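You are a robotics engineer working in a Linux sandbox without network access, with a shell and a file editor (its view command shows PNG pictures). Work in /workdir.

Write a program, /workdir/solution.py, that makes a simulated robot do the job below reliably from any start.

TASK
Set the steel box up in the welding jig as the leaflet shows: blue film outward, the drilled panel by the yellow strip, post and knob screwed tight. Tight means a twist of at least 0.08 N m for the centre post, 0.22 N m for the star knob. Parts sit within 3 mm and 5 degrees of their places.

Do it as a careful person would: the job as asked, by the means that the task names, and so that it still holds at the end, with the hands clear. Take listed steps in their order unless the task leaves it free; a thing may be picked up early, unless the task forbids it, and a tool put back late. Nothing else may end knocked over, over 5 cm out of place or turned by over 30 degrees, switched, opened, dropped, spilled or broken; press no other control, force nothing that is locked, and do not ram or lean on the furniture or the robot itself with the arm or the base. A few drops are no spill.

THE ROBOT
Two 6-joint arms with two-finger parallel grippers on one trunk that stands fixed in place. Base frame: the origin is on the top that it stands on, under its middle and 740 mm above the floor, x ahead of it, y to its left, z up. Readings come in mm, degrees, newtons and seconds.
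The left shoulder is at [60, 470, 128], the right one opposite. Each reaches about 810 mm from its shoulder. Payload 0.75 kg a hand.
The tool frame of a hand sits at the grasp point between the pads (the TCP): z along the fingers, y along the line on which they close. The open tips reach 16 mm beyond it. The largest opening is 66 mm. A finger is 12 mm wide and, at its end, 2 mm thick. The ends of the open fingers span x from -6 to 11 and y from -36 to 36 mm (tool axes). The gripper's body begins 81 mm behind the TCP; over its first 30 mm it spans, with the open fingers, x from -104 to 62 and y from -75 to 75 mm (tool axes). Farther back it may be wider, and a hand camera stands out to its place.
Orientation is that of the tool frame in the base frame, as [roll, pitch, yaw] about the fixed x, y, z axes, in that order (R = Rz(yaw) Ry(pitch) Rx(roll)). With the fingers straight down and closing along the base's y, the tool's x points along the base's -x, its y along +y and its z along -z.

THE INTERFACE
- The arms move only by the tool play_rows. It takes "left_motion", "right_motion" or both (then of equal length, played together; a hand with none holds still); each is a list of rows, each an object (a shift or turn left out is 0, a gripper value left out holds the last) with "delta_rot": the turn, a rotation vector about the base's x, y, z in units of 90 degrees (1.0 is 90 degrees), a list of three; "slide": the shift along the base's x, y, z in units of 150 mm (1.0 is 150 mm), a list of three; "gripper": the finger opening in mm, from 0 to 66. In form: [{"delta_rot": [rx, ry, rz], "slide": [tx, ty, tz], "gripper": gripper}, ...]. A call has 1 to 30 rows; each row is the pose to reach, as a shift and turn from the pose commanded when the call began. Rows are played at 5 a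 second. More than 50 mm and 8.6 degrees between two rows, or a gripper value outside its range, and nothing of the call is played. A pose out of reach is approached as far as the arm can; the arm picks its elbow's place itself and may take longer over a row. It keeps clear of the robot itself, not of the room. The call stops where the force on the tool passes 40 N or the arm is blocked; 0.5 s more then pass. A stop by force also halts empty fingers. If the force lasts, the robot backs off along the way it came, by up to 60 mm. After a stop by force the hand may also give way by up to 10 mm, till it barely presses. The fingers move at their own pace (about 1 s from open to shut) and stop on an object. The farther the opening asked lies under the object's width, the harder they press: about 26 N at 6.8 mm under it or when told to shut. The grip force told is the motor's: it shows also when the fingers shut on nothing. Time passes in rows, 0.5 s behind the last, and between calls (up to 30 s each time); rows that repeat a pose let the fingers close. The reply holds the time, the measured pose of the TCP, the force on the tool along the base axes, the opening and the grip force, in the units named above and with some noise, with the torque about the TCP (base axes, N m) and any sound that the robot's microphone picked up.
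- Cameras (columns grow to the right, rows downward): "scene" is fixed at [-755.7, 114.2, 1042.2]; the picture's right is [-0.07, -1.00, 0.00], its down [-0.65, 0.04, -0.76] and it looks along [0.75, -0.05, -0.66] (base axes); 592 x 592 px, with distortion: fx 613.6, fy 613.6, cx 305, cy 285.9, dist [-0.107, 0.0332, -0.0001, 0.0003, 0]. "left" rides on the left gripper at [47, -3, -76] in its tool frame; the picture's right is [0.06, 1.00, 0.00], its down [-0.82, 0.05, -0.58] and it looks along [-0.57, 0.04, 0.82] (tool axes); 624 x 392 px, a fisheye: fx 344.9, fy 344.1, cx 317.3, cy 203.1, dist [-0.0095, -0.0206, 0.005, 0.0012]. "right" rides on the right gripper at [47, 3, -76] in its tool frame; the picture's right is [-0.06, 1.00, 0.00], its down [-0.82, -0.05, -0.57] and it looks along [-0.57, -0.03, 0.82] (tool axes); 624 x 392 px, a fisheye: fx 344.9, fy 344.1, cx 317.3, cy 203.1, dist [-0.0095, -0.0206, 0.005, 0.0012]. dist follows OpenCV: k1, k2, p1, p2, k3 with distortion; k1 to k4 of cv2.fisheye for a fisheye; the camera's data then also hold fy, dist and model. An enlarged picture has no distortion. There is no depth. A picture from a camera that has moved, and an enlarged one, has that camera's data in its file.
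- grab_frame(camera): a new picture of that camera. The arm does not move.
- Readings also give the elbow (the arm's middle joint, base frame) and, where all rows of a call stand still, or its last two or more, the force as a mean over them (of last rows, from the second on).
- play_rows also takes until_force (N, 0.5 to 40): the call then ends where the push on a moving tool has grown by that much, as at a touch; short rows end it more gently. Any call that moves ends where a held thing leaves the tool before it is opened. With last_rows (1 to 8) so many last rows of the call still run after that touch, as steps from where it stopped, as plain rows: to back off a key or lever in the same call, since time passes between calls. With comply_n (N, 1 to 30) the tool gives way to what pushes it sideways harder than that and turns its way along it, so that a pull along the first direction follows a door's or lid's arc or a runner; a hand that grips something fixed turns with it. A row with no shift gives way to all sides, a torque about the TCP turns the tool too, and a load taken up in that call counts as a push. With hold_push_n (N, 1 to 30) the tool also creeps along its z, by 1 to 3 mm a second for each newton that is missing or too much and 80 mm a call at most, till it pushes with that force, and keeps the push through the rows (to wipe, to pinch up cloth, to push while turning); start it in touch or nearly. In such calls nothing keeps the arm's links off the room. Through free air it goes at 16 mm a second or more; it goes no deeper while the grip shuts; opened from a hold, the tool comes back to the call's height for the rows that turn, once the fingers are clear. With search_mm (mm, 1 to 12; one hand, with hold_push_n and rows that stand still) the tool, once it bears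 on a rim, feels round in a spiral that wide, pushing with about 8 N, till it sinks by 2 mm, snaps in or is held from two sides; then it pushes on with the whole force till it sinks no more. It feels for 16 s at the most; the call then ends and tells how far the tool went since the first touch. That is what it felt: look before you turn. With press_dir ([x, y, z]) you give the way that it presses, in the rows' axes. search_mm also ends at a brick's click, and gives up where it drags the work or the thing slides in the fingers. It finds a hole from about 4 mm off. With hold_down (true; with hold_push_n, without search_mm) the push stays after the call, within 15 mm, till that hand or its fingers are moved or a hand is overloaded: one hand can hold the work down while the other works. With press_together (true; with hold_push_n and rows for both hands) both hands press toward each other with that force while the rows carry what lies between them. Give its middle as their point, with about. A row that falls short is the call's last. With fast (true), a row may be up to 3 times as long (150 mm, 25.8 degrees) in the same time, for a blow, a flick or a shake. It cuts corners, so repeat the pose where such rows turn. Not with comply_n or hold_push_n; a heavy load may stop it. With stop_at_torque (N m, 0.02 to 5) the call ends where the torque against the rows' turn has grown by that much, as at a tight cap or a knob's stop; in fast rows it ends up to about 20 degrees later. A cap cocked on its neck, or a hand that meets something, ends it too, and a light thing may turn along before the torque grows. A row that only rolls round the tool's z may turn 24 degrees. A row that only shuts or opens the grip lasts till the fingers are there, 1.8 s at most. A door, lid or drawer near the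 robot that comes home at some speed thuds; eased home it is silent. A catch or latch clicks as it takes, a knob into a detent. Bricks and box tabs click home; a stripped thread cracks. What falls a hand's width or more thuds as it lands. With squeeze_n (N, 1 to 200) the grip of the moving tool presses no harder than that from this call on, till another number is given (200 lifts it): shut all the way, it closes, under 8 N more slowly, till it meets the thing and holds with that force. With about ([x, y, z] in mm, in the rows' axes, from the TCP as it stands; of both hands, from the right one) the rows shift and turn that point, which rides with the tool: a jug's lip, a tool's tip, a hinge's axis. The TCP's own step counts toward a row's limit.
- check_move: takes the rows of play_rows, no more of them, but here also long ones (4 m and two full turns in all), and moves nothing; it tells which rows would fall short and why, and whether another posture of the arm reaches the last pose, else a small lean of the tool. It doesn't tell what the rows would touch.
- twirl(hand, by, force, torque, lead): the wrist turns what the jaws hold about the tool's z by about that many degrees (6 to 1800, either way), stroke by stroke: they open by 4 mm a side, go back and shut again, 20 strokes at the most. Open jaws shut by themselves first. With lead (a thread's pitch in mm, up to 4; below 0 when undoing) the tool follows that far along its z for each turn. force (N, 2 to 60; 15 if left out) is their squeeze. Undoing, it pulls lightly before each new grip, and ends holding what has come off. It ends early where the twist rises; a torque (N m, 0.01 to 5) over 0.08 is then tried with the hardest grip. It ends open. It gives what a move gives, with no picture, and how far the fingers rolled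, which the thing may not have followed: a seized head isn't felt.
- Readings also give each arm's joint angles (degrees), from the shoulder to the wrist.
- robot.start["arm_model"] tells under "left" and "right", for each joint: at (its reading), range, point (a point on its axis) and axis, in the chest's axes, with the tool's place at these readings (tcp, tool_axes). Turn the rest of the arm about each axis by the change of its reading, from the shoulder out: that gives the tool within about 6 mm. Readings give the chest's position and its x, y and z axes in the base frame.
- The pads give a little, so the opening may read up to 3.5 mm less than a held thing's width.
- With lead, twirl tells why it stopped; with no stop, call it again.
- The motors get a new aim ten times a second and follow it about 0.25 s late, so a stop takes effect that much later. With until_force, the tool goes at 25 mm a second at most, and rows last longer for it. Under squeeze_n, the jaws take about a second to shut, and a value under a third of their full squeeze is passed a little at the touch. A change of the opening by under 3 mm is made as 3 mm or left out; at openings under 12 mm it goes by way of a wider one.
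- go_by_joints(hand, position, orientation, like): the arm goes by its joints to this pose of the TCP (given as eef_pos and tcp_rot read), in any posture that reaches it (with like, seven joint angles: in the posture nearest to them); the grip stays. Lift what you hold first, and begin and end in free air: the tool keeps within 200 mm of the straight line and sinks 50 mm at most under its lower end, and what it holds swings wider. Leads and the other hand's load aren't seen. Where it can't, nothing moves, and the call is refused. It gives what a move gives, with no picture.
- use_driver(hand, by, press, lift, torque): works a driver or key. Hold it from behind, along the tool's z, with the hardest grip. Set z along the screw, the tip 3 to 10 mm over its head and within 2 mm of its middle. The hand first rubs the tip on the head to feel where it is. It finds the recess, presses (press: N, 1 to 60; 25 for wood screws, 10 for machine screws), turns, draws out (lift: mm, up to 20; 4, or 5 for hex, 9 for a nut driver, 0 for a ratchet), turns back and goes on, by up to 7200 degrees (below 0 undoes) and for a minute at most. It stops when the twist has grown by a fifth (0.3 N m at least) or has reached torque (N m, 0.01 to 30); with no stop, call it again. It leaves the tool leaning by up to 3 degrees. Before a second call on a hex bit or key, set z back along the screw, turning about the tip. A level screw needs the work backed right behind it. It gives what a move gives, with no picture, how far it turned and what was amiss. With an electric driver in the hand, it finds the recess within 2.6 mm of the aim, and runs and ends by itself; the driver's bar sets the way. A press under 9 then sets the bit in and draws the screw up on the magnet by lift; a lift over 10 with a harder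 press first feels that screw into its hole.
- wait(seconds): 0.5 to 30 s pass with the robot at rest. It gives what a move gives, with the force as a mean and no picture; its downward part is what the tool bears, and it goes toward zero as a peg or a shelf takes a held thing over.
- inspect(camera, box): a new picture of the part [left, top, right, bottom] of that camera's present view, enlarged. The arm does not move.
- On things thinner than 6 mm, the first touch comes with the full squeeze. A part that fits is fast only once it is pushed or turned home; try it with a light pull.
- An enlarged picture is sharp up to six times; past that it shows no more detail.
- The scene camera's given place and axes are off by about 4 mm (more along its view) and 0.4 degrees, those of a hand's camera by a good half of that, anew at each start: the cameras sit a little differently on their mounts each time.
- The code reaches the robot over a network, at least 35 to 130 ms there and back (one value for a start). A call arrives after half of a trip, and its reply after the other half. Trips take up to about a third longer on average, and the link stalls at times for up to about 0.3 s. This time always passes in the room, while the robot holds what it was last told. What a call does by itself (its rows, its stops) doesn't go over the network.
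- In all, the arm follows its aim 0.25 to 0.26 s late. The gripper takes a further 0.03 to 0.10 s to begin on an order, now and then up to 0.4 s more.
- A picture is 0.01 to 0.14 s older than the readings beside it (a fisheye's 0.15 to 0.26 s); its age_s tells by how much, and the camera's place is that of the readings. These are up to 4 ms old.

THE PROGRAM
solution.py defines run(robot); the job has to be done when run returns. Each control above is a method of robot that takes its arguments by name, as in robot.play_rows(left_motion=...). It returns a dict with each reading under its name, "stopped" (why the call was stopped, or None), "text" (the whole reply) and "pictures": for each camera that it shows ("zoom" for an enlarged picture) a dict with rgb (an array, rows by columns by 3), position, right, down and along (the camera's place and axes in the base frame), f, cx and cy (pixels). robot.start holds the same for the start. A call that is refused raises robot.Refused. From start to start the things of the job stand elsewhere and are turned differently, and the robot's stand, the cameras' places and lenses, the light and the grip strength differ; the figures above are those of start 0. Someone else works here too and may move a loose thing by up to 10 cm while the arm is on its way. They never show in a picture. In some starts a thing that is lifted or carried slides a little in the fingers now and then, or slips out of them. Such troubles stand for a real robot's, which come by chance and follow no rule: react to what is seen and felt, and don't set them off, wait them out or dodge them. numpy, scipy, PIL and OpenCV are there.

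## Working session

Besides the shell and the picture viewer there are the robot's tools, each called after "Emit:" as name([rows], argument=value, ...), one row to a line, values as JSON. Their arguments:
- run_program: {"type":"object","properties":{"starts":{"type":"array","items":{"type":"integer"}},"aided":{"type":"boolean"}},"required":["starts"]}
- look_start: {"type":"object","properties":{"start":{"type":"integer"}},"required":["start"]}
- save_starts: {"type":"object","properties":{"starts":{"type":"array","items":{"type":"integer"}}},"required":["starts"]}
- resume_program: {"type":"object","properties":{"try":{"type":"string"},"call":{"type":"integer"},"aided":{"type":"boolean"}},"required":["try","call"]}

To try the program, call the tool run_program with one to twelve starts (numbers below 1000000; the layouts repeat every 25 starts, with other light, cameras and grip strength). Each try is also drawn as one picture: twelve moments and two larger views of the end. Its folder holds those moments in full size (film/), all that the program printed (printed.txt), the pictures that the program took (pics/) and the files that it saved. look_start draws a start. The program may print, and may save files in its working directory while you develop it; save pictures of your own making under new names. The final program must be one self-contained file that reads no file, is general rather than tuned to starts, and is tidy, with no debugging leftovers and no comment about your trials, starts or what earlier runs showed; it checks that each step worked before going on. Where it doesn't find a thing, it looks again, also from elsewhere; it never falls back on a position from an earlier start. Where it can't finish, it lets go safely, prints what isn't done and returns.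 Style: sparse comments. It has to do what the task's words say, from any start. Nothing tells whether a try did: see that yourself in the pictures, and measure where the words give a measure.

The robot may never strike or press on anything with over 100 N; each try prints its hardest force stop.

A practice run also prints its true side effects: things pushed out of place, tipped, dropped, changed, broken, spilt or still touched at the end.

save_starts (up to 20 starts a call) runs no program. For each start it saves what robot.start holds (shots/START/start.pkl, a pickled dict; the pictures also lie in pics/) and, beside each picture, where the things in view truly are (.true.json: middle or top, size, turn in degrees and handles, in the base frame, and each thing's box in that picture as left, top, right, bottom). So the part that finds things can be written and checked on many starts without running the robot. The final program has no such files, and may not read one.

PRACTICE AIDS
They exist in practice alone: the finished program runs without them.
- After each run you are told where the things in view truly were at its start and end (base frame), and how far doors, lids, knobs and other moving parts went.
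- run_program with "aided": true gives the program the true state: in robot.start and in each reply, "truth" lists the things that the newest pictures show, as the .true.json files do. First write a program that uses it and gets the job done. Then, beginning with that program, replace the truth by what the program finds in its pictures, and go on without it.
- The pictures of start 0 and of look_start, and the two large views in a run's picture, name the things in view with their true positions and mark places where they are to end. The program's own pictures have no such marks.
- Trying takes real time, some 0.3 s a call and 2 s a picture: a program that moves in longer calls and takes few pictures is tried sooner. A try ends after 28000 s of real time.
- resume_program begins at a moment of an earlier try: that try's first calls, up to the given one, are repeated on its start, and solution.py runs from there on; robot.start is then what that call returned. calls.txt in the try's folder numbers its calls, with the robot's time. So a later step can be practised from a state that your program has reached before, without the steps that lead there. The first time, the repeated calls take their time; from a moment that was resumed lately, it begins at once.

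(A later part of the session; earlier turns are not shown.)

```bash
cd /workdir && cat src/k_eyes.py src/j_plan.py
```

```text
def aimed(point, distance, R, given):
    """The tool's pose with these axes at which a point shows clear of the fingers."""
    sight = R @ rot(Y * -15) @ Z
    return pose(point - distance * sight - R @ given[:3, 3], R)


class Scout:
    """Moves the arm about and keeps the knowledge of the table up to date."""

    HIGH = 305.0
    TOUR = ((5, 400), (0, 600), (-22, 600), (-45, 470), (-72, 580), (-68, 380), (-95, 520), (-92, 270))

    def __init__(self, robot):
        self.robot = robot
        self.arm = Arm(robot, "left")
        self.world = World(self.arm)
        self.views = []
        self.held, self.G = None, None

    def balls(self, opening=None):
        balls = hand_points(max(self.arm.opening, opening or 0))
        if self.held:
            balls = np.vstack([balls, with_radius(apply(inv(self.G), self.held.skin), 0)])
        return balls

    def go(self, T, grip=None, beyond=()):
        """Go to a pose by a free way; False if there is none, or the robot would not go on beyond it."""
        arm = self.arm
        way = route(arm, self.world.obstacles(self.held), arm.q, arm.joints(T), self.balls(grip))
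        say('no way' if way is None else 'go %d' % len(way))  #dev
        if way is None or not arm.allows(way + [arm.joints(U) for U in beyond]):
            return False
        arm.sweep(way, grip)
        return True

    def screens(self, *skip):
        if self.held:
            self.held.T = self.arm.T @ inv(self.G)
        return self.world.screens(*skip)

    def park_other_arm(self):
        other = Arm(self.robot, "right")
        if abs(other.q[0]) > 20:
            w = (other.read[:3, 3] - other.shoulder) * (1, 1, 0)
            q = backward(shifted(other.read, unit(w) * min(0, 380 - norm(w)) + Z * (330 - other.read[2, 3])),
                         other.shoulder)
            other.sweep([q, q * (0, 1, 1, 1, 1, 0)])

    def overhead(self, point, yaw, tilt=0.0, toward=0.0):
        """The pose above everything from which a point of the table shows; None where the arm cannot take it."""
        arm = self.arm
        R = downward(yaw, tilt, toward)
        T = aimed(point, 0, R, arm.lens.given)
        sight = R @ rot(Y * -15) @ Z
        T = shifted(T, sight * (self.HIGH - T[2, 3]) / sight[2])
        if slack(arm.model.joints(T, 0)) > 3 and self.world.obstacles().around(T, self.balls()) > 20:
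            return T
        return None

    def view_from_above(self, point, turn=0):
        bearing = heading(point - self.arm.shoulder)
        for tilt in (0, 10, 20, 30, 40):
            for side in (0, -30, -60, 180) if tilt else (0,):
                T = self.overhead(point, bearing + turn + side % -180, tilt, bearing + side)
                if T is not None and self.go(T, 66):
                    self.views = self.views[-19:] + [self.arm.look()]
                    return self.views[-1:]
        return []

    def tour(self, turn=0):
        views = []
        for bearing, distance in self.TOUR:
            views += self.view_from_above(self.arm.shoulder * (1, 1, 0) + rz(bearing) @ X * distance, turn)
        return views

    def fit_stack(self, view, base, start, sigma, reaches):
        """Fit the jig or the rack, together with the parts in it."""
        return refine([view], self.world.group(base), start, sigma, reaches, self.screens(*self.world.stack(base)))

    def get_bearings(self):
        """Find the jig, and learn from sights of it how the hand and its camera truly stand."""
        arm, jig = self.arm, self.world.jig
        self.park_other_arm()
        arm.fix_aim()
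        arm.look()
        arm.sweep([arm.joints(raised(arm.T, self.HIGH, arm.shoulder))], 66)
        self.scene = View(self.robot.grab_frame(camera="scene")["pictures"]["scene"])
        seen = find_jig(self.scene, jig.shape).T
        jig.T = arm.model.origin = levelled(seen, FEET)
        out = heading(jig.centre - arm.shoulder)
        for yaw, tilt, toward in ((0, 0, 0), (80, 0, 0), (160, 15, 0), (90, 20, 90), (0, 20, -60),
                                  (-80, 15, 0), (-160, 0, 0), (-90, 20, -90), (0, 20, 0)):
            T = self.overhead(jig.T[:3, 3], out + yaw, tilt, out + toward)
            if T is None or not self.go(T):
                continue
            if not arm.model.mount.any():
                arm.grip(35)
                close = arm.look(apply(arm.T, Z * TIPS), 40)
                tips = find_fingertips(close, arm.opening)
                arm.model.mount -= deviation(tips.T, close.tool)[:3] * (tips.share > 0.8)
                arm.grip(66)
            self.views.append(arm.look())
            self.learn(self.views[-1], 60 if len(arm.model.sights) < 3 else 24)
        if len(arm.model.sights) < 4 or not arm.model.mount.any():
            raise Trouble("the hand's camera does not show the jig and the fingers well enough")
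        for view in self.tour():
            self.learn(view, 24)
        for view in self.views:
            view.tool = arm.model.tool(view.q, 0)
            view.T = view.tool @ arm.model.camera(view.given)
        self.scene_fix = jig.T @ inv(seen)
        self.scene.T = self.scene_fix @ self.scene.T
        self.world.trunk.T = pose((jig.T - seen)[:3, 3] * (1, 1, 0))

    def learn(self, view, reach):
        """Fit the bare jig to a picture in which it may lie so many pixels off, and correct the arm's model by it."""
        jig, tries = self.world.jig, []
        for yaw in np.arange(-(reach // 20), reach // 20 + 1) * 2.0:
            T = turned(jig.T, rz(yaw))
            score, start, end = best_shift(view, jig.shape, T, reach, self.screens(jig), 2.7)
            tries.append((score, swing(view, T, start, end)))
        fit = best(self.fit_stack(view, jig, T, LOOSE, (6, 6, 4, 3, 2)) for _, T in sorted(tries, key=lambda t: -t[0])[:2])
        say('learn', round(fit.share, 2), fit.count)  #dev
        if fit.share > 0.66 and fit.count > 150:
            self.arm.model.learn(view.q, 0, view, fit)
            jig.T = self.arm.model.jig()

    def take_stock(self, views):
        """Find in these pictures whatever has no known place."""
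        w = self.world
        if w.leaflet.T is None:
            w.leaflet.T = levelled(find_leaflet(views, w.leaflet.shape, w.jig.centre).T)
        if w.rack.T is None:
            w.rack.T = find_rack(views, w)
        panels = [p for p in w.panels if p.T is None]
        if panels and w.rack.T is not None:
            sort_panels(views, panels, w)
        for group in ([w.board], w.blocks, [w.post], [w.ring], [w.cover], [w.washer], [w.knob]):
            lost = [t for t in group if t.T is None]
            if lost == [w.post] and w.board.T is not None:
                w.post.T = find_on_peg(views, w.post, w)
                lost = lost * (w.post.T is None)
            if lost:
                for thing, T in zip(lost, find_things(views, lost[0], w, len(lost))):
                    thing.T = T
                    say('found', thing)  #dev
        w.ground += [t.centre[:2] for t in w.known()]

    def views_round(self, point):
        return [view for turn in (0, 80, -80) for view in self.view_from_above(point * (1, 1, 0), turn)]

    def seek(self, part):
        """Look for a part round its last place, then everywhere."""
        if part.last is not None:
            self.take_stock(self.views_round(part.last[:3, 3]))
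        for turn in (0, 70):
            if part.T is None:
                self.take_stock(self.tour(turn) + self.view_from_above(self.world.jig.centre, turn))
        if part.T is None:
            raise Trouble("the %s is not to be found" % part.name)

    def look_closely(self, part, turn):
        """Review a part from as near as the arm and its neighbours allow."""
        arm, bearing = self.arm, heading(part.centre - self.arm.shoulder)
        for distance, tilt, yaw in itertools.product((160, 220), (0, 15, 30, 45), (turn, 0)):
            T = aimed(part.centre, distance, downward(bearing + yaw, tilt, bearing), arm.lens.given)
            if slack(arm.model.joints(T, 0)) > 2 and self.world.obstacles().around(T, self.balls(66)) > 20 and self.go(T, 66):
                self.review(arm.look(), part)
                return

    def follow_rack(self, views, reach, yaws):
        """Find the rack again near its last place; False if it does not show there."""
        w = self.world
        others = self.screens(*w.stack(w.rack))
        fit = best(self.fit_stack(view, w.rack, T, (5, 5, 1, 0.2, 0.2, 3), (8, 6, 4, 3, 2)) for view in views
                   for T in [w.rack.T] + [T for _, T in search(view, w.group(w.rack), w.rack.T, reach, yaws, others)[:2]])
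        say('rack', round(fit.share, 2), fit.count, deviation(fit.T, w.rack.T))  #dev
        if fit.share > 0.55:
            w.move(w.rack, fit.T)
        return fit.share > 0.55

    def review(self, view, part):
        """Bring a part and its neighbours up to date from a close picture; False if the part is not there."""
        w = self.world
        if part.base is w.rack and not self.follow_rack([view], 10, (0,)):
            self.follow_rack(self.views_round(w.rack.centre), 110, range(-30, 31, 3))
            return False
        for thing in [part] + w.known(part, w.trunk, w.jig, w.rack):
            others = self.screens(thing)
            if thing is not part and (thing.base or norm(thing.centre - part.centre) > thing.radius + 130
                                      or shown(view, thing, thing.T, others)[1] < 0.3):
                continue
            if thing in w.panels:
                fit = refine([view], thing.shape, thing.T, (1.5, 0.7, 0.1, 1, 0.05, 0.7), (6, 4, 3, 2), others)
            else:
                levels = w.levels(thing.centre, thing)
                if thing in w.parts and abs(thing.askew(thing.T)) > 3:
                    fit = polish_propped(view, thing, thing.T, others, levels)
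                else:
                    shift = to_ground(view, thing, thing.T, levels)
                    fit = polish(view, thing, shifted(thing.T, shift * (abs(shift[2]) < 4)), others)
                    fit = grounded(view, thing, fit, levels)
                if thing is part and (fit.share < 0.85 or part in (w.ring, w.washer, w.knob)):
                    fresh = fit_at(view, part, part.centre, 8, levels, others)
                    fit = fresh if fresh.score > fit.score + 0.08 * fit.count else fit
            say('review', thing, round(fit.share, 2), fit.count, deviation(fit.T, thing.T))  #dev
            if fit.share > 0.62 and (thing is part or gap(fit.T, thing.T)[0] < 20):
                thing.T = fit.T if thing in w.parts else levelled(fit.T, fit.T[2, 3])
            elif thing is part:
                w.lose(part)
                self.take_stock([view] * (part not in w.panels))
                return False
        return True

    def anchor(self, view, base):
        """Refit the jig or the rack to a picture, which takes up what the arm's model misses in this posture."""
        start = self.arm.model.jig() if base is self.world.jig else base.T
        fit = self.fit_stack(view, base, start, (0.7, 0.7, 0.7, 0.1, 0.1, 0.2), (5, 4, 3, 2))
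        say('anchor', round(fit.share, 2), fit.count, deviation(fit.T, start))  #dev
        if fit.share > 0.6 and fit.count > 80 and gap(fit.T, start)[0] < 3.5:
            self.world.move(base, fit.T)

    def from_afar(self):
        """An enlarged picture of the jig from the fixed camera, if it shows enough of it."""
        jig = self.world.jig
        c = self.scene.project(jig.centre + Z * 45)
        half = 150 * self.scene.f[0] / norm(jig.centre - self.scene.T[:3, 3])
        c = np.clip(c, half, vec(self.scene.w, self.scene.h) - half - 1)
        box = [int(v) for v in (*(c - half), *(c + half))]
        view = View(self.robot.inspect(camera="scene", box=box)["pictures"]["zoom"])
        view.T = self.scene_fix @ view.T
        view.screens = [(make_hand(self.arm.opening), self.arm.T)]
        fit = self.fit_stack(view, jig, jig.T, (3, 3, 3, 0.2, 0.2, 0.2), (8, 6, 4, 3, 2))
        view.T = jig.T @ inv(fit.T) @ view.T
        keep(view, 'afar')  #dev
        say('afar', round(fit.share, 2), fit.count, deviation(fit.T, jig.T))  #dev
        return [view] if fit.share > 0.5 else []

    def fit_in_hand(self, views):
        """Measure how the part sits in the fingers; False if it does not show there."""
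        part, tool = self.held, self.arm.T
        others = self.screens(part)

        def fitted(x, z, turn, reaches, freedom=1.0):
            T = tool @ pose((x, 0, z + 8), rot(Y * turn)) @ pose(Z * -8) @ inv(self.G)
            return refine(views, part.shape, T, (3 * freedom, 0.6, 3 * freedom, 1.5, 4 * freedom, 1.5), reaches, others, tool)

        # A panel shows the hand's camera little more than its edge, too little to tell a slide by.
        edge_on = part in self.world.panels and len(views) == 1
        fit = fitted(0, 0, 0, (5, 4, 3, 2), 0.06 if len(views) == 1 else 1.0)
        for tries in (((0, 0, 0),), itertools.product((0, -4, 4), (0, 5), (0, -7, 7, -18, 18))):
            if fit.share < 0.88 and not edge_on:
                slid = best(fitted(*t, (16, 11, 7, 4, 3, 2)) for t in tries)
                fit = slid if slid.score > fit.score + 0.15 * slid.count and slid.count > 0.9 * fit.count else fit
        say('in hand', part.name, round(fit.share, 2), fit.count, deviation(fit.T @ self.G, tool))  #dev
        shows = fit.share > (0.45 if part is self.world.post else 0.55)
        if shows:
            self.G = inv(fit.T) @ tool
        return shows


def lean(T):
    return angle(T[:3, 2], -Z)


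def backed(T, distance):
    return T @ pose(-Z * distance)


def leans(poses, grips):
    """The tool's lean for each grip on a part in each of these poses."""
    return np.degrees(np.arccos(np.clip(-np.array([g.G[:3, 2] for g in grips]) @ np.array(poses)[:, 2, :3].T, -1, 1)))


Manner = collections.namedtuple("Manner", "steepest give step spin worst spares")
Plan = collections.namedtuple("Plan", "cost seat grip G opening")
CAREFUL = Manner(steepest=61, give=0.0, step=7.5, spin=15, worst=2, spares=((16, 0), (9, 0.7)))
BOLD = Manner(steepest=71, give=3.5, step=2.5, spin=5, worst=9, spares=((16, 0), (9, 0.7), (34, 0.7)))


class Seat:
    """Where a part is to go: poses on a base, and the heights over them at which it has to enter something."""

    def __init__(self, base, poses, gates=(), hover=None, bulge=0.0, steepest=53, manner=CAREFUL):
        self.base, self.poses, self.gates, self.bulge, self.manner = base, poses, gates, bulge, manner
        self.hover = hover or max(gates, default=0) + 22
        self.steepest = steepest if base else manner.steepest
        self.trim = np.zeros(3)

    def goal(self, k):
        return self.poses[k] if self.base is None else self.base.T @ self.poses[k]

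    def over(self, k, rise, aside=(0, 0)):
        return shifted(self.goal(k) @ pose((*aside, 0)), Z * rise + self.trim)


class Planner:
    """Weighs holds and places by the arm's reach and the room round the hand."""

    STANDOFF = 50.0

    def __init__(self, arm, world):
        self.arm, self.world = arm, world
        self.shunned = []

    def shun(self, T, penalty=4.0):
        """Make a pose dearer; from a penalty of 4 on it is not tried again."""
        self.shunned.append((T, penalty))

    def hopeful(self, poses, steepest):
        """A quick test of many tool poses for their lean, the arm's length and the table."""
        wrists = poses[..., :3, 3] - HAND * poses[..., :3, 2] - self.arm.shoulder
        lowest = (poses[..., 2, :3] @ CORNERS.T).min(-1) + poses[..., 2, 3]
        return ((poses[..., 2, 2] < -math.cos(math.radians(steepest))) & (lowest > -2)
                & (np.linalg.norm(wrists, axis=-1) < UPPER + FORE + 20))

    def strain(self, poses, obstacles, opening, load, give):
        """How awkward it is to go through these poses; infinite where it cannot be done."""
        balls, reach, room, postures = hand_points(opening, give), 30.0, 25.0, []
        for T in poses:
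            room = min(room, obstacles.around(T, balls, limit=25))
            if room < 6.2:
                return math.inf
            postures.append(self.arm.model.joints(T, load))
            reach = min(reach, slack(postures[-1]))
            if reach < 0.3:
                return math.inf
        if np.ptp(postures, axis=0).max() > 40 or obstacles.around_arm(postures[0], self.arm.shoulder) < 10:
            return math.inf
        penalty = sum(penalty for T, penalty in self.shunned if (gap(poses[0], T) < vec(12, 7)).all())
        bend = 0.5 * (40 / postures[0][2]) ** 2 + (max(0, postures[0][2] - 125) / 14) ** 2
        return bend + 5 / (1.5 + reach) + 3 / (room - 5) + (lean(poses[0]) / 40) ** 2 + (penalty if penalty < 4 else math.inf)

    def standoff(self, T):
        return shifted(backed(T, self.STANDOFF), Z * lean(T) / 4)

    def lift(self, part):
        """How far a part has to go straight up to be free of the others."""
        post = self.world.post
        aside = norm((part.centre - self.world.jig.centre)[:2])
        if part in self.world.panels and aside < 110:
            return 85.0
        return max(25.0, apply(post.T, Z * 125)[2] - part.T[2, 3]) if post.base and aside < 8 else 25.0

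    def taking(self, part, T, width, obstacles, manner):
        """The cost of taking a part with the tool at T, and the opening to come with."""
        if slack(self.arm.model.joints(shifted(T, Z * 25), part.mass)) > 0:
            way = [T, backed(T, 12), backed(T, 25), self.standoff(T)]
            for spare, extra in manner.spares:
                opening = min(66.0, width + spare)
                cost = self.strain(way, obstacles, opening, 0.0, manner.give)
                if cost < math.inf:
                    return cost + extra, opening
        return math.inf, 66.0

    def placing(self, part, G, width, seat, obstacles):
        """The cost of the best of a seat's poses for a part held in this way, and that pose's number."""
        poses = np.array([seat.goal(k) @ G for k in range(len(seat.poses))])
        opening, options = min(66.0, width + 8), [(math.inf, 0)]
        for k in np.flatnonzero(self.hopeful(poses, seat.steepest + 2)):
            T = poses[k]
            if (lean(T) / 40) ** 2 + 0.6 < min(options)[0]:
                if seat.base is None:
                    # Where the fingers reach the table first, the part is let go that little above it.
                    T = shifted(T, Z * np.clip(1.5 - apply(T, hand_points(opening)[:, :3])[:, 2].min(), 0, 4))
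                way = [T, backed(T, 20), self.standoff(T), shifted(T, Z * 15), shifted(T, Z * seat.hover)]
                options.append((self.strain(way, obstacles, opening, part.mass, seat.manner.give), k))
        return min(options)

    def takes_well(self, part, T, grips):
        """Whether a part that lay at T could be taken by one of these grips."""
        here, part.T = part.T, T
        around = self.world.surroundings(part)
        part.T = here
        poses = T @ part.spins() @ np.array([g.G for g in grips])[:, None]
        return any(self.taking(part, poses[i, j], grips[i].width, around, CAREFUL)[0] < 6
                   for i, j in sorted(np.argwhere(self.hopeful(poses, 56)), key=lambda ij: poses[tuple(ij)][2, 2]))

    def stopovers(self, part, count=None):
        """Seats where a part can be taken anew, in the first so many of its rests; then with less room to spare."""
        w = self.world
        if part in w.panels:
            yield Seat(w.rack, [slot @ pose(R=rz(a)) for slot in w.free_slots() for a in (0, 180)], (18,), hover=95)
            return
        spots, obstacles, grips = w.bare_spots(part), w.obstacles(part), part.grips(CAREFUL)

        def serving(R, steepest):
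            T = part.lying(R, Z)
            return [g for g in grips if lean(T @ g.G) < steepest and min(apply(T @ g.G, PALM)[:, 2]) > 9]

        for manner, (R, _) in itertools.product((CAREFUL, BOLD), part.rests[:count]):
            onward = serving(ON_SIDE if R[2, 2] < -0.2 else UPRIGHT, 31 if R is UPRIGHT else 56)
            poses = [part.lying(rz(a) @ R, spot) for spot in spots for a in ANY_WAY]
            poses = [P for P in poses if obstacles.around(P, with_radius(part.skin, 0), table=False) > 12]
            if manner is CAREFUL or R is UPRIGHT:
                poses = [P for P in poses if self.takes_well(part, P, onward)]
            spins = part.spins()[:1] if R is UPRIGHT else part.spins()[::3]
            yield Seat(None, [P @ S for P in poses for S in spins], manner=manner)

    def choose(self, part, seat):
        """The best plan to take a part for a seat, with G the tool's pose on the part as it lies; or None."""
        around, without = self.world.surroundings(part), self.world.obstacles(part)
        grips, spins = part.grips(seat.manner), part.spins(seat.manner.spin)
        if not seat.poses:
            return None
        holds = spins @ np.array([g.G for g in grips])[:, None]
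        first = np.where(self.hopeful(part.T @ holds, seat.manner.steepest), leans(part.T @ spins, grips), math.inf)
        last = leans([seat.goal(k) for k in range(len(seat.poses))], grips).min(1)
        ends = [g.cost for g in grips] + np.where(last > seat.steepest, math.inf, (last / 40) ** 2)
        bounds = ends + (first.min(1) / 40) ** 2 + 1.2
        plan = Plan(math.inf, seat, None, None, None)
        for i in np.argsort(bounds):
            if bounds[i] >= plan.cost:
                break
            grip = grips[i]
            cost, opening, j = min((*self.taking(part, part.T @ holds[i, j], grip.width, around, seat.manner), j)
                                   for j in np.flatnonzero(first[i] < math.inf))
            if cost + ends[i] + 0.6 < plan.cost:
                cost += grip.cost + self.placing(part, grip.G, grip.width, seat, without)[0]
                plan = min(plan, Plan(cost, seat, grip, holds[i, j], opening), key=lambda p: p.cost)
        return plan if plan.grip else None
```

```bash
cd /workdir && grep -n "" runs/033_start7/say.txt | awk -F: '$1>0' | tail -75 | cut -c1-220
```

```text
483:1026 v125 recover 50.50 False
484:1030 v125 go 1
485:   TRUTH star knob [166.0 32.0 12.0] y122 t0
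486:1033 v126 go 1
487:1036 v127 go 1
488:1040 v128 found star knob(155,26,11.9 t0 y1)
489:1040 v128 plan star knob(155,26,11.9 t0 y1) cost 2.5 width 40 opening 56 lean 22  [-67.6 37.2 85.7 -23.1 55.5 -79.2]
490:1040 v128 go 1
491:1054 v129 review star knob(155,26,11.9 t0 y1) 0.83 75 [-1.4 2.2 -1.0 -0.0 -0.0 -0.1]
492:1060 v129 creep 0.91 0.89 [-0.7 -0.1 -1.4 0.1 -1.3 -0.3]
493:1061 v129 creep 1.09 2.64 [-0.6 1.2 -1.7 -0.0 -0.2 0.4]
494:1062 v129 at grip [-0.2 -0.2 -0.4 -0.5 0.6 0.8]
495:1064 v129 gripped 38.60 [-0.2 0.1 -0.3 -0.5 0.6 0.3]
496:1065 v129 lifted [0.7 -1.1 0.2 -0.2 0.1 -0.3] 38.60
497:1065 v129 go 2
498:1068 v130 in hand star knob 0.83 111 [-1.4 1.7 1.0 4.3 7.0 -12.3]
499:1071 v130 creep 1.01 0.61 [-0.5 -0.3 -0.7 -0.4 -0.2 -0.6]
500:1072 v130 creep 2.11 4.53 [-0.8 1.2 -2.4 -0.1 -0.1 -0.4]
501:1074 v130 creep 2.21 4.53 [-0.6 1.3 -2.5 -0.1 -0.2 -0.4]
502:1075 v130 creep 1.85 1.00 [0.2 0.8 -2.5 -0.1 -0.4 -0.3]
503:1076 v130 creep 2.01 6.16 [0.3 0.8 -2.5 -0.1 -0.4 -0.3]
504:1077 v130 creep 2.01 3.74 [0.3 0.8 -2.5 -0.1 -0.4 -0.3]
505:1079 v130 creep 2.02 3.91 [0.2 0.8 -2.5 -0.1 -0.4 -0.3]
506:1080 v130 creep 2.08 4.35 [0.2 0.9 -2.5 -0.1 -0.4 -0.3]
507:1084 v130 TROUBLE the star knob cannot be taken where it lies
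508:1084 v130 recover 49.80 False
509:1088 v130 go 1
510:   TRUTH star knob [168.0 32.0 12.0] y122 t0
511:1092 v131 go 1
512:1095 v132 go 1
513:1100 v133 found star knob(157,27,11.9 t0 y1)
514:1100 v133 plan star knob(157,27,11.9 t0 y1) cost 2.5 width 40 opening 56 lean 22  [-67.3 37.2 85.6 -23.1 55.6 -79.1]
515:1100 v133 go 1
516:1115 v134 review star knob(157,27,11.9 t0 y1) 0.91 82 [-2.1 2.1 -0.8 0.0 -0.0 -0.1]
517:1119 v134 creep 0.22 1.40 [-1.1 -0.7 -0.1 0.1 -1.5 -0.3]
518:1120 v134 creep 0.10 1.25 [-0.2 1.1 -0.8 -0.0 -0.2 0.3]
519:1122 v134 at grip [-0.3 -0.2 -0.4 -0.2 -0.2 0.6]
520:1123 v134 gripped 38.60 [-0.4 -0.7 0.0 -0.6 -0.3 0.2]
521:1125 v134 lifted [0.4 -0.5 -0.8 -0.2 -0.1 0.1] 38.60
522:1125 v134 go 1
523:1126 v135 in hand star knob 0.93 76 [-0.9 -0.1 -0.6 0.2 -0.1 -0.3]
524:1129 v135 creep -0.42 1.99 [-0.6 0.6 -0.0 -0.2 0.1 -0.9]
525:1130 v135 creep 1.80 5.67 [-0.8 0.6 -2.3 -0.2 0.1 -0.8]
526:1132 v135 creep 1.87 5.13 [-0.8 0.6 -2.3 -0.2 0.1 -0.8]
527:1133 v135 creep 1.87 4.94 [-0.8 0.6 -2.3 -0.2 0.1 -0.8]
528:1134 v135 creep 1.87 7.26 [-0.8 0.6 -2.3 -0.2 0.1 -0.8]
529:1135 v135 creep 1.87 6.10 [-0.8 0.6 -2.3 -0.2 0.1 -0.8]
530:1136 v135 creep 1.87 7.31 [-0.8 0.6 -2.3 -0.2 0.1 -0.8]
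531:1138 v135 creep 1.87 4.92 [-0.8 0.7 -2.3 -0.2 0.1 -0.9]
532:1142 v135 TROUBLE the star knob cannot be taken where it lies
533:1142 v135 recover 50.50 False
534:1146 v135 go 1
535:1151 v136 go 1
536:1154 v137 go 1
537:1158 v138 found star knob(156,27,11.9 t0 y1)
538:1158 v138 plan star knob(156,27,11.9 t0 y1) cost 2.5 width 40 opening 56 lean 22  [-67.5 37.2 85.6 -23.1 55.7 -79.0]
539:1158 v138 go 1
540:1173 v139 review star knob(156,27,11.9 t0 y1) 0.89 80 [-2.2 2.2 -0.8 0.0 -0.0 0.4]
541:1178 v139 creep -0.43 1.87 [-1.5 -1.5 0.4 -0.3 -1.2 -0.5]
542:1179 v139 creep -0.46 1.14 [0.6 -0.4 0.4 -0.5 -0.3 0.4]
543:1179 v139 at grip [0.6 -0.4 0.4 -0.5 -0.3 0.4]
544:1180 v139 gripped 38.60 [0.8 -0.5 0.5 -0.5 -0.3 0.5]
545:1182 v139 lifted [0.7 -0.8 1.1 -0.3 -0.1 0.3] 38.60
546:1182 v139 go 2
547:1185 v140 in hand star knob 0.93 76 [-0.6 -0.0 -0.4 0.1 -0.1 -0.1]
548:1187 v140 creep 0.49 1.65 [0.2 -0.6 -0.4 -0.4 -0.2 -0.6]
549:1189 v140 creep 1.87 4.68 [-0.9 0.6 -2.4 -0.2 0.0 -0.6]
550:1190 v140 creep 2.06 4.66 [-0.9 0.6 -2.3 -0.2 0.0 -0.5]
551:1191 v140 creep 2.12 3.16 [-0.6 0.4 -2.4 -0.2 -0.2 -0.3]
552:1192 v140 creep 2.31 4.05 [-0.5 0.3 -2.3 -0.3 -0.2 -0.3]
553:1194 v140 creep 2.71 6.01 [-0.5 0.4 -2.3 -0.3 -0.2 -0.3]
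554:1195 v140 creep 2.87 4.63 [-0.4 0.5 -2.3 -0.2 -0.3 -0.3]
555:1196 v140 creep 2.87 4.37 [-0.4 0.5 -2.3 -0.2 -0.3 -0.3]
556:1201 v140 TROUBLE the star knob cannot be taken where it lies
557:1201 v140 recover 50.50 False
```

```bash
cd /workdir && grep -n "" runs/033_start7/say.txt | sed -n 375,482p | cut -c1-200 | grep -v creep; cat src/d_parts.py
```

```text
375:759 v95 lifted [1.0 -1.9 2.4 -0.3 -0.1 0.1] 23.00
376:759 v95 go 2
377:764 v96 anchor 0.00 0 [0.0 0.0 0.0 0.0 0.0 -0.0]
378:764 v96 in hand cover 0.96 169 [-0.3 -0.0 -0.4 0.1 -0.0 0.2]
379:767 v97 anchor 0.00 0 [0.0 0.0 0.0 0.0 0.0 -0.0]
380:767 v97 in hand cover 0.95 166 [-0.0 0.1 -0.0 0.0 -0.1 -0.1]
381:767 v97 at gate 42 0 0 [0.2 -0.4 -0.1 0.0 -0.4 -0.0]
383:772 v98 anchor 0.71 68 [0.4 -1.1 -1.6 -0.2 0.0 -0.2]
384:772 v98 in hand cover 0.98 159 [-0.1 -0.1 0.1 -0.1 0.0 -0.1]
385:772 v98 at gate 8 0 0 [-0.1 -0.4 -0.0 0.0 -0.1 0.0]
387:777 v99 anchor 0.88 87 [0.6 -1.2 -1.2 -0.2 0.0 -0.3]
388:777 v99 in hand cover 0.97 156 [-0.0 -0.1 -0.2 -0.4 -0.0 -0.2]
389:781 v99 at gate 8 0 0 [-0.3 -0.0 0.3 0.0 -0.1 -0.1]
391:786 v100 anchor 0.83 83 [0.6 -1.5 -1.1 -0.2 0.0 -0.3]
392:786 v100 in hand cover 0.95 162 [0.1 -0.0 -0.1 -0.3 -0.1 0.1]
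393:788 v100 at gate 8 0 0.90 [0.2 -0.2 -1.3 -0.4 -0.4 0.2]
398:793 v101 anchor 0.82 165 [-0.1 -1.8 -0.2 -0.3 -0.1 -0.2]
399:793 v101 in hand cover 0.91 141 [-0.0 -0.0 -0.1 -0.1 0.5 -0.1]
400:793 v101 landed 0.90 [-1.0 0.2 0.2 0.4 0.1 0.6]
401:   TRUTH top cover [315.0 251.0 98.0] y45 t0
402:797 v102 anchor 0.91 346 [0.4 -0.8 -0.1 -0.2 -0.1 -0.1]
403:797 v103 afar 0.81 1136 [2.3 1.6 -3.7 0.4 -0.2 -0.1]
404:797 v103 check cover 0.81 458 [-0.4 -0.1 -0.2 0.4 -0.2 0.2] loose 0.81 463 [-0.4 0.8 2.3 1.7 0.7 -0.0]
405:797 v103 MOUNTED cover
406:797 v103 TROUBLE the washer cannot be taken where it lies
407:797 v103 recover 34.00 False
408:831 v103 go 1
409:838 v104 go 1
410:841 v105 go 1
411:850 v106 go 1
412:852 v107 go 1
413:855 v108 go 1
414:857 v109 go 1
415:860 v110 go 1
416:862 v111 go 1
417:866 v112 go 1
418:869 v113 go 1
419:873 v114 found washer(681,481,4.4 t0 y-0)
420:873 v114 plan washer(681,481,4.4 t0 y-0) cost 3.5 width 30 opening 46 lean 15  [2.5 62.5 37.9 -1.5 63.8 -156.3]
421:873 v114 go 1
422:888 v115 review washer(681,481,4.4 t0 y-0) 0.71 77 [-0.7 -0.3 0.2 0.0 0.0 0.0]
425:897 v115 at grip [-0.1 0.7 -0.7 0.6 0.1 0.5]
426:898 v115 gripped 28.30 [-0.7 1.3 -0.2 0.9 0.2 -0.0]
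427:900 v115 lifted [-0.3 -0.0 1.7 -0.2 -0.0 0.3] 28.30
428:900 v115 go 1
429:903 v116 anchor 0.98 581 [0.5 -0.8 -0.3 -0.0 -0.1 -0.0]
430:903 v116 in hand washer 0.79 88 [-0.3 -0.3 0.5 -0.9 1.9 -0.2]
431:909 v117 anchor 0.93 438 [1.1 -1.8 -0.1 -0.1 -0.0 -0.1]
432:909 v117 in hand washer 0.80 79 [0.0 -0.2 -0.1 -1.1 -0.0 -0.3]
433:918 v117 at gate 20 0 0 [-0.4 0.3 -0.7 0.4 -1.1 0.4]
437:921 v117 landed 1.90 [0.7 0.3 1.9 -0.1 -0.6 0.2]
438:   TRUTH thrust washer [315.0 251.0 118.0] y-86 t0
439:926 v118 anchor 0.95 601 [0.5 -0.7 -0.4 -0.5 -0.1 -0.0]
440:926 v118 check washer 0.98 95 [-0.7 -0.8 0.2 0.0 -0.0 -0.0] loose 0.96 94 [-0.7 -0.9 1.1 -0.5 0.1 -0.0]
441:926 v118 MOUNTED washer
442:926 v118 plan star knob(654,267,11.9 t0 y55) cost 3.4 width 40 opening 56 lean 37  [-15.1 51.7 63.8 -20.7 29.6 41.8]
443:926 v118 go 1
444:936 v119 review star knob(654,267,11.9 t0 y55) 0.93 155 [0.6 3.4 -0.9 0.0 0.3 0.2]
447:948 v119 at grip [-0.3 -0.1 -0.9 0.7 0.6 0.0]
448:949 v119 gripped 38.60 [0.2 0.7 -1.2 1.1 0.4 -0.1]
449:951 v119 lifted [1.8 0.4 0.3 0.2 -0.4 0.1] 38.60
450:951 v119 go 3
451:958 v120 in hand star knob 0.89 132 [-3.0 -0.1 3.3 -0.9 -0.4 0.1]
457:970 v120 TROUBLE the star knob cannot be taken where it lies
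458:970 v120 recover 50.50 False
459:974 v120 go 1
460:   TRUTH star knob [122.0 116.0 12.0] y121 t0
461:977 v121 go 1
462:980 v122 go 1
463:984 v123 found star knob(111,113,11.9 t0 y60)
464:984 v123 plan star knob(111,113,11.9 t0 y60) cost 2.7 width 40 opening 56 lean 22  [-69.9 22.6 109.1 -26.2 47.5 105.0]
465:984 v123 go 1
466:995 v124 review star knob(111,113,11.9 t0 y60) 0.86 151 [0.3 0.2 -0.2 0.2 -0.0 0.2]
469:1004 v124 at grip [-0.1 0.7 0.3 -0.2 -0.5 0.4]
470:1006 v124 gripped 38.60 [0.1 0.9 0.2 -0.3 -0.6 -0.1]
471:1007 v124 lifted [0.5 -0.6 1.3 -0.1 -0.1 0.2] 38.60
472:1007 v124 go 2
473:1010 v125 in hand star knob 0.75 113 [-0.3 0.2 -0.0 0.8 0.0 -0.4]
482:1026 v125 TROUBLE the star knob cannot be taken where it lies


FEET, PLATE = 4.0, 12.0
TIPS, PAD = 16.0, 2.2
PINS = vec(97.0, 72.0)
RACK_SLOTS = (-69, -23, 23, 69)


def rectangle(x, y, centre=(0, 0)):
    return np.array([(-x, -y), (x, -y), (x, y), (-x, y)]) + centre


def make_jig():
    s = Shape(3.0)
    s.box((-128.85, -103.7, 0), (128.85, 103.7, PLATE), foot=False)
    s.loop(rectangle(110.35, 7.25, (0, -96.15)), PLATE + 0.2)
    s.step = 1.8
    for a, b in ((1, 1), (1, -1), (-1, 1), (-1, -1)):
        s.rod(a * 119, b * 94, 4.85, PLATE, PLATE + 3.7)
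        for x, y in ((a * 16, b * PINS[1]), (a * PINS[0], b * 16)):
            s.rod(x, y, 4, PLATE, PLATE + 12.5, (True, False))
            s.circle((x, y, PLATE + 15.85), 2.55)
        foot = rectangle(6.8, 6.8, (a * 82.5, b * 57.45))
        s.prism(foot, PLATE, PLATE + 12, ends=(True, False))
        s.boxes.append((vec(*foot[0], PLATE), vec(*foot[2], PLATE + 14)))
        s.loop(rectangle(5.1, 5.1, (a * 83.5, b * 58.45)), PLATE + 17.95)
    s.circle((0, 0, PLATE + 11), 3)
    return s


def make_hand(opening):
    s = Shape()
    y = opening / 2
    s.boxes += [(vec(-8, -y - 8, -5), vec(12, y + 8, 16)), (vec(-22, -y - 27, -73), vec(26, y + 27, -5)),
                (vec(-30, -78, -105), vec(30, 78, -73)), (vec(-104, -25, -135), vec(63, 25, -75)),
                (vec(-40, -40, -240), vec(40, 40, -105))]
    return s


def make_fingertips(opening):
    s = Shape()
    for k in (1, -1):
        y = k * opening / 2
        for s.step, a, b in ((0.7, (6.7, y, 16), (-2.4, y, 16)), (0.15, (7.2, y + k * 0.25, 16), (7.2, y + k, 16)),
                             (1.5, (-3.45, y + k * 0.15, 14.2), (-9.5, y + k * 1.8, -5.6))):
            s.line(a, b, -Z)
    return s


def make_block():
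    s = Shape(2.0)
    s.prism([(-20.5, 0), (20.5, 0), (20.5, 10), (-2.5, 10), (-2.5, 28), (-8.35, 28), (-10.15, 24.5), (-10.15, 5),
             (-12.85, 5), (-12.85, 24.5), (-14.65, 28), (-20.5, 28)], -28, 28, (Y, Z, X))
    s.boxes += [(vec(-28, y0, 0), vec(28, y1, z)) for y0, y1, z in (
        (-20.5, 20.5, 5), (-10.1, 20.5, 10), (-20.5, -14.65, 28), (-8.35, -2.5, 28), (-15, -12.9, 24), (-10.1, -8, 24))]
    for x in (-16, 16):
        s.circle((x, 9.55, 10), 4.5)
        s.circle((x, 9.55, 0), 4.5, -Z)
    return s


def make_post():
    s = Shape(2.0, True)
    s.rod(0, 0, 8, 0.5, 70.7, (True, False))
    s.rod(0, 0, 3.92, 72.5, 115.5, (False, False))
    s.step = 0.8
    s.circle((0, 0, 72.5), 6.4)
    s.circle((0, 0, 115.5), 3.92, Z, 1)
    s.circle((0, 0, 116.8), 2.93)
    return s


def make_disc(outer, mouth, height):
    s = Shape(1.2, True)
    s.rod(0, 0, outer, 0.65, height - 0.65, (False, False))
    for level, face in ((0, -Z), (height, Z)):
        s.circle(Z * level - 0.3 * face, outer - 0.3, face, 1)
        s.circle(Z * level, mouth, face)
    return s


def make_knob():
    s = Shape(1.2)
    radii = 18.1 + 1.9 * np.cos(np.radians(np.arange(0, 360, 4)) * 6)
    s.prism(radial(radii - 0.3), 11.5, 23.7)
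    s.walls.append((radial(radii), 12.3, 23))
    s.rod(0, 0, 9.55, 0, 11.2, (True, False))
    s.circle((0, 0, 0), 5.8, -Z)
    s.drums += [(0, 0, 15.8, 11.5, 23.7)] + [(x, y, 4.3, 11.5, 23.7) for x, y in radial(np.full(6, 15.3))]
    return s


def make_cover():
    s = Shape(2.5)
    s.box((-77.2, -55.5, 8), (77.2, 55.5, 9.9))
    for side in (-1, 1):
        s.line((-77, side * 55.5, 0), (77, side * 55.5, 0), Y * side)
        s.boxes.append((vec(-77, side * 54.5 - 1, 0), vec(77, side * 54.5 + 1, 8)))
    s.step = 1.0
    s.rod(0, 0, 11.85, 9.9, 29.9)
    s.circle((0, 0, 30.2), 6.1)
    return s


def make_panel(half, drilled=False):
    """The blue film faces +y."""
    s = Shape(2.5)
    s.box((-half, -1, 0), (half, 1, 70))
    s.loop(rectangle(27.5, half - 7.7, (35, 0)), 1, (Z, X, Y))
    for x in (-45, 45) * drilled:
        for side in (-1, 1):
            s.circle((x, side, 35), 10, Y * side)
    return s


def make_rack():
    s = Shape(3.0)
    s.box((-90, -40, 0), (90, 40, 10))
    for x in RACK_SLOTS:
        for rib in (x - 6.5, x + 6.5):
            s.box((rib - 4.3, -40, 10), (rib + 4.3, 40, 28), foot=False)
    return s


def make_board():
    s = Shape(3.0)
    s.box((-100, -32, 0), (100, 32, 12))
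    return s


def make_leaflet():
    """A sheet that leans back on its stand; the print faces -y."""
    s = Shape(8.0)
    face = pose((0, -22, 132), rot(X * 60))
    s.loop(rectangle(210, 150) + (0, face[:3, 1] @ face[:3, 3]), face[:3, 2] @ face[:3, 3], face[:3, :3].T)
    s.slabs += [(face @ pose(-2 * Z), vec(210, 151, 2)), (pose((0, 70, 130)), vec(210, 26, 130))]
    s.boxes.append((vec(-210, -92, 0), vec(210, 96, 4)))
    return s
```

```bash
cd /workdir && cat src/d_things.py src/i_world.py
```

```text
ANY_WAY = range(0, 360, 15)
UPRIGHT, ON_SIDE, ON_END, OVERTURNED = np.eye(3), rot(X * 90), rot(Y * 90), rot(X * 180)


class Thing:
    """Rests are the ways a thing can lie, the handiest first, each with the turn after which it looks the same again."""

    def __init__(self, name, shape, colour=None, rests=((UPRIGHT, 180),), T=None):
        self.name, self.shape, self.colour, self.rests, self.T = name, shape, colour, rests, T
        self.base, self.last, self.relaid = None, None, False
        self.skin = shape.skin(6.0)
        self.middle = (self.skin.min(0) + self.skin.max(0)) / 2
        self.radius = float(np.linalg.norm(self.skin - self.middle, axis=1).max())

    @property
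    def centre(self):
        return apply(self.T, self.middle)

    def askew(self, T):
        """By how much its axis leans more than in the nearest rest."""
        return min((angle(T[:3, 2], Z) - angle(R[:, 2], Z) for R, _ in self.rests), key=abs)

    def lowest(self, T):
        return float(apply(T, self.skin)[:, 2].min())

    def lying(self, R, place, level=0.0):
        """The pose with these axes in which the thing touches a level, with its middle over a place."""
        return pose((*(place[:2] - (R @ self.middle)[:2]), level - (self.skin @ R[2]).min()), R)


Grip = collections.namedtuple("Grip", "G width play cost")


class Handle:
    """Two faces to pinch, with the tips so deep past their middle. The cost says how much less sure than others the hold is."""

    def __init__(self, middle, across, width, depth, cost=0.0, flips=(1,), play=2.5):
        self.middle, self.across, self.depth, self.flips = vec(*middle), across, depth, flips
        self.width, self.cost, self.play = width, cost, play

    def grips(self, step):
        """Holds from all directions square to the closing line; G is the tool's pose in the part's frame."""
        turns = Rotation.from_rotvec(np.outer(np.arange(0, 360, step), self.across), degrees=True).as_matrix()
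        for flip in self.flips:
            for R in turns @ np.stack([np.cross(flip * self.across, Z), flip * self.across, Z], 1):
                yield Grip(pose(self.middle - R @ (PAD, 0, TIPS - self.depth), R), self.width, self.play, self.cost)


class Part(Thing):
    def __init__(self, name, shape, colour, mass, handles, rests, period=360):
        super().__init__(name, shape, colour, rests)
        self.mass, self.handles, self.period = mass, handles, period

    def spins(self, step=15):
        """The turns about its axis that leave it the same."""
        return np.array([pose(R=rz(a)) for a in range(0, 360, max(step, self.period))])

    @property
    def rest(self):
        """The number of the rest that is most like its pose."""
        return int(np.argmin([min(angle((self.T @ S)[2, :3], R[2]) for S in self.spins()) for R, _ in self.rests]))

    def grips(self, manner):
        return [grip for handle in self.handles if handle.cost < manner.worst for grip in handle.grips(manner.step)]


def new_post():
    handles = [Handle((0, 0, 56), Y, 16, 9), Handle((0, 0, 50), Y, 16, 3.5, 1)]
    return Part("centre post", make_post(), "grey", 0.13, handles, [(UPRIGHT, 1), (ON_END, 360)], 1)


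def new_disc(name, colour, mass, outer, mouth, height):
    handles = [Handle((0, 0, height / 2 + 1 + rise), Y, 2 * outer, 4, 0.3 * rise) for rise in range(4)]
    handles += [Handle((0, 0, height - rise), Y, 2 * outer, 3, 3) for rise in (1, 2.5)]
    return Part(name, make_disc(outer, mouth, height), colour, mass, handles, [(UPRIGHT, 1)], 1)


def new_block():
    both = (1, -1)
    handles = [Handle((0, -11.5, 19.5), Y, 18, 6, 0, both), Handle((0, -11.5, 22), Y, 18, 6, 0.5, both),
               Handle((0, -6, 12), X, 56, 7, 1.5, both), Handle((0, -11.5, 17), X, 56, 7, 1.5, both),
               Handle((0, -8, 6), X, 56, 4, 1.9, both), Handle((0, 0, 5), Y, 41, 3, 1.9, both)]
    # Near an end, or askew so that the block turns as the fingers shut.
    handles += [Handle((x, -11.5, 22), rz(skew) @ Y, 18, 6, 2 + abs(x) / 15 + abs(skew) / 8, both, 2.5 + abs(skew) / 2)
                for x in (0, -15, 15) for skew in (0, -12, 12, -24, 24)]
    rests = [UPRIGHT, ON_SIDE, ON_END, ON_END.T, OVERTURNED, rot(X * -142)]
    return Part("slotted block", make_block(), "red", 0.09, handles, [(R, 360) for R in rests])


def new_panel(name, half, drilled=False):
    handles = [Handle((x, 0, 63), Y, 2, 8, abs(x) / 20, (1, -1)) for x in (0, -20, 20)]
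    return Part(name, make_panel(half, drilled), "blue", half * 0.0022, handles, [(ON_SIDE, 180)])


def new_cover():
    handles = [Handle((0, 0, 19.5 + rise), rz(a) @ Y, 24, 7, cost) for a in ANY_WAY for rise, cost in ((0, 0), (3, 0.5), (5, 2))]
    return Part("cover", make_cover(), "grey", 0.36, handles, [(UPRIGHT, 180)], 180)


def new_knob():
    handles = [Handle((0, 0, 17.5), X, 40, 6), Handle((0, 0, 17.5), Y, 33.5, 6, 1), Handle((0, 0, 15.5), X, 40, 3, 1)]
    rests = [(UPRIGHT, 60), (rot(X * 55.5), 360), (ON_SIDE, 360), (OVERTURNED, 60)]
    return Part("star knob", make_knob(), "black", 0.04, handles, rests, 60)


def loft(sections, step):
    """Points on the skin of a body given as rectangles (z, x0, x1, y0, y1), with its first end."""
    points = []
    for a, b in zip(sections, sections[1:]):
        for z, x0, x1, y0, y1 in np.linspace(a, b, 1 + math.ceil(abs(a[0] - b[0]) / step)):
            x, y = np.meshgrid(np.linspace(x0, x1, 1 + math.ceil((x1 - x0) / step)),
                               np.linspace(y0, y1, 1 + math.ceil((y1 - y0) / step)))
            skin = np.ones(x.shape, bool)
            skin[1:-1, 1:-1] = not points
            points.append(np.stack([x[skin], y[skin], 0 * x[skin] + z], 1))
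    return np.vstack(points)


def with_radius(P, r):
    return np.hstack([P, np.full((len(P), 1), r)])


FINGER = np.vstack([loft([(16, -3, 7.2, 0, 2), (-2, -9, 13, 1.5, 10)], 4.5),
                    loft([(-7, -11, 15, 2, 12.5), (-38, -22, 26, 4, 27), (-66, -20, 22, 5, 27)], 9)])
PALM = np.vstack([loft([(-73, -27, 27, -78, 78), (-105, -30, 30, -78, 78)], 10),
                  loft([(-115, -30, 30, -30, 30), (-170, -35, 35, -35, 35)], 18),
                  loft([(-81, -104, -55, -24, 24), (-135, -104, -55, -24, 24)], 12),
                  loft([(-105, -45, -35, -15, 15), (-135, -45, -35, -15, 15)], 10),
                  loft([(-71, 48, 55, -12, 9), (-83, 39, 63, -12, 9), (-98, 30, 52, -12, 9)], 7)])
CORNERS = PALM[ConvexHull(PALM).vertices]
NIMBLE = 5.0


@functools.lru_cache(64)
def hand_points(opening, give=0.0):
    """Balls that make up the hand; the fingers may come nearer to things than the rest."""
    finger = FINGER + Y * opening / 2
    return np.vstack([with_radius(np.vstack([finger, finger * (1, -1, 1)]), -NIMBLE), with_radius(PALM, -give)])


class World:
    """What is known to stand on the table."""

    def __init__(self, arm):
        self.arm = arm
        trunk, foot, (x, y) = Shape(), Shape(), arm.shoulder[:2]
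        trunk.drums += [(0, 0, 50, 0, 110), (0, 0, 28, 0, 1100)]
        foot.drums += [(x, y, 105, 0, 25), (x, y, 62, 0, 150)]
        self.trunk, self.foot = Thing("trunk", trunk, T=np.eye(4)), Thing("foot", foot, T=np.eye(4))
        self.jig, self.leaflet = Thing("jig", make_jig()), Thing("leaflet", make_leaflet())
        self.rack, self.board = Thing("panel rack", make_rack()), Thing("peg board", make_board(), "tan")
        self.post, self.cover, self.knob = new_post(), new_cover(), new_knob()
        self.ring = new_disc("purge ring", "ochre", 0.1, 21, 10.45, 14)
        self.washer = new_disc("washer", "white", 0.02, 15, 5.85, 10)
        self.blocks = [new_block() for _ in range(4)]
        self.drilled, self.plain = new_panel("drilled panel", 75, True), new_panel("long panel", 75)
        self.short = [new_panel("short panel", 50) for _ in range(2)]
        self.panels = [self.drilled, self.plain] + self.short
        self.parts = [self.post, self.ring, *self.blocks, *self.panels, self.cover, self.washer, self.knob]
        self.ground = [vec(x, y), vec(x, -y)]

    def known(self, *skip):
        things = [self.trunk, self.jig, self.leaflet, self.rack, self.board] + self.parts
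        return [t for t in things if t.T is not None and t not in skip]

    def stack(self, base):
        """The jig or the rack, with the parts in it."""
        return [base] + [p for p in self.parts if p.base is base]

    def group(self, base):
        return Group([(t.shape, inv(base.T) @ t.T) for t in self.stack(base)])

    def move(self, base, T):
        D = T @ inv(base.T)
        for thing in self.stack(base):
            thing.T = D @ thing.T

    def lose(self, thing):
        thing.last, thing.T, thing.base, thing.relaid = thing.T, None, None, False

    def free_slots(self):
        taken = [apply(inv(self.rack.T), p.centre)[0] for p in self.stack(self.rack)[1:]]
        return [pose((x, 0, 10), rz(90)) for x in RACK_SLOTS if all(abs(x - t) > 20 for t in taken)]

    def obstacles(self, *skip):
        return Obstacles(self.known(*skip), self.foot)

    def surroundings(self, part):
        """Everything, with the table at the height at which a part is seen to lie on it."""
        low = part.lowest(part.T)
        return Obstacles(self.known(), self.foot, low * (abs(low) < 2.5))

    def screens(self, *skip):
        return [(t.shape, t.T) for t in self.known(*skip) + [self.foot]]

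    def tops(self, thing):
        """What a thing may come to lie on, with the heights."""
        tops = [(self.board, 12.0), (self.jig, FEET + PLATE)] + [(self.cover, FEET + PLATE + 77)] * bool(self.cover.base)
        return [(base, top) for base, top in tops if base.T is not None and base is not thing]

    def levels(self, spot, thing):
        """The heights of what a thing near this spot may lie on."""
        levels = [0.0]
        for base, top in self.tops(thing):
            beyond = (np.abs(apply(inv(base.T), spot)) - base.skin.max(0))[:2].max()
            levels = levels * int(beyond > -25) + [top] * int(beyond < 15)
        return levels

    def bare_spots(self, part):
        """A few handy places with much room, between things that were seen on the table."""
        table, obstacles = cv2.convexHull(np.float32(self.ground)), self.obstacles(part)
        options, spots = [], []
        for distance, bearing in itertools.product(range(270, 601, 30), range(-82, 41, 4)):
            spot = self.arm.shoulder * (1, 1, 0) + rz(bearing) @ X * distance
            room = obstacles.distance(vec(*spot[:2], 15, 0.7 * part.radius)[None], table=False, limit=110)
            if room > 12 and cv2.pointPolygonTest(table, (float(spot[0]), float(spot[1])), True) > 0:
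                options.append((abs(distance - 390) / 5 + max(0, -45 - bearing) - room, spot))
        for _, spot in sorted(options, key=lambda o: o[0]):
            spots += [spot] * all(norm(spot - other) > 80 for other in spots)
        return spots[:3]


class Obstacles:
    def __init__(self, things, foot, table=0.0):
        self.table = table
        frames, halves, rounds = [], [], []
        for thing in things + [foot]:
            for T, half, is_round in thing.shape.solids:
                frames.append(thing.T @ T)
                halves.append(half)
                rounds.append(is_round)
        frames = np.array(frames)
        self.R, self.centre, self.half, self.round = frames[:, :3, :3], frames[:, :3, 3], np.array(halves), np.array(rounds)
        self.extent = (np.abs(self.R) @ self.half[..., None])[..., 0]
        self.foreign = np.arange(len(frames)) < len(frames) - len(foot.shape.drums)

    def distance(self, balls, table=True, among=True, limit=40.0):
        """The least gap between the balls and anything else, up to a limit."""
        P, r = balls[:, :3], balls[:, 3]
        least = min(limit, float((P[:, 2] - r).min()) - self.table) if table else limit
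        reach = self.extent + limit + r.max()
        near = ((self.centre - reach < P.max(0)) & (self.centre + reach > P.min(0))).all(1) & among
        for k in np.flatnonzero(near):
            close = (np.abs(P - self.centre[k]) < reach[k]).all(1)
            if close.any():
                Q = np.abs((P[close] - self.centre[k]) @ self.R[k])
                if self.round[k]:
                    Q = np.stack([np.hypot(Q[:, 0], Q[:, 1]), 0 * Q[:, 0], Q[:, 2]], 1)
                Q -= self.half[k]
                d = np.linalg.norm(np.maximum(Q, 0), axis=1) + np.minimum(Q.max(1), 0)
                least = min(least, float((d - r[close]).min()))
        return least

    def around(self, T, balls, **options):
        return self.distance(np.hstack([apply(T, balls[:, :3]), balls[:, 3:]]), **options)

    def around_arm(self, q, shoulder):
        points = chain(q, shoulder)[0]
        links = [with_radius(np.linspace(points[1], points[2], 9)[2:], 42),
                 with_radius(np.linspace(points[2], points[3], 9), 48)]
        return self.distance(np.vstack(links), among=self.foreign)


def raised(T, height, shoulder):
    """The pose at least so high, drawn in where the arm is too short for it."""
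    T = shifted(T, Z * max(0.0, height - T[2, 3]))
    w = T[:3, 3] - HAND * T[:3, 2] - shoulder
    room = math.sqrt(max(585 ** 2 - w[2] ** 2, 0))
    return shifted(T, -unit(w * (1, 1, 0)) * max(0.0, norm(w[:2]) - room))


def route(arm, obstacles, start, end, balls, margin=14.0):
    """Corners in joint space of a free way between two postures, or None. It also keeps over any low stray thing."""
    def clearance(q):
        T = arm.model.tool(q, arm.load)
        return vec(obstacles.around(T, balls), obstacles.around_arm(q, arm.shoulder), apply(T, balls[:, :3])[:, 2].min() - 28)

    def passable(a, b):
        n = math.ceil(max(np.abs(b - a) * (0.55, 0.55, 0.45, 0.25, 0.25, 0.15)))
        first, last = clearance(a) - 1, clearance(b) - 1
        return all((clearance(a + (b - a) * s) >= np.minimum(margin, np.minimum(first + 4 * n * s, last + 4 * n * (1 - s)))).all()
                   for s in np.random.default_rng(0).permutation(np.linspace(0, 1, n + 2)[1:-1]))

    def over(q, height):
        return backward(raised(forward(q, arm.shoulder), height, arm.shoulder), arm.shoulder)

    def hub(q, height):
        middle = backward(pose(arm.shoulder * (1, 1, 0) + (320, 0, height), downward(0)), arm.shoulder)
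        return vec(q[0], *middle[1:5], q[5])

    ways = [[]]
    for height in (110, 140, 175, 215, 260, 330):
        a, b = over(start, height), over(end, height)
        ways += [[b], [a], [a, b]]
    for height in (215, 260, 330):
        a, b = over(start, height), over(end, height)
        ways += [[a, hub(start, height), b], [a, hub(end, height), b], [a, hub(start, height), hub(end, height), b],
                 [hub(start, height), hub(end, height)]]
    for way in ways:
        if all(slack(q) > min(1, slack(start), slack(end)) - 0.5 for q in way):
            corners = [start] + [q for q in way if min(norm(q - start), norm(q - end)) > 0.01] + [end]
            if all(clearance(q).min() >= margin for q in corners[1:-1]) and all(map(passable, corners, corners[1:])):
                return corners[1:]
    return None
```

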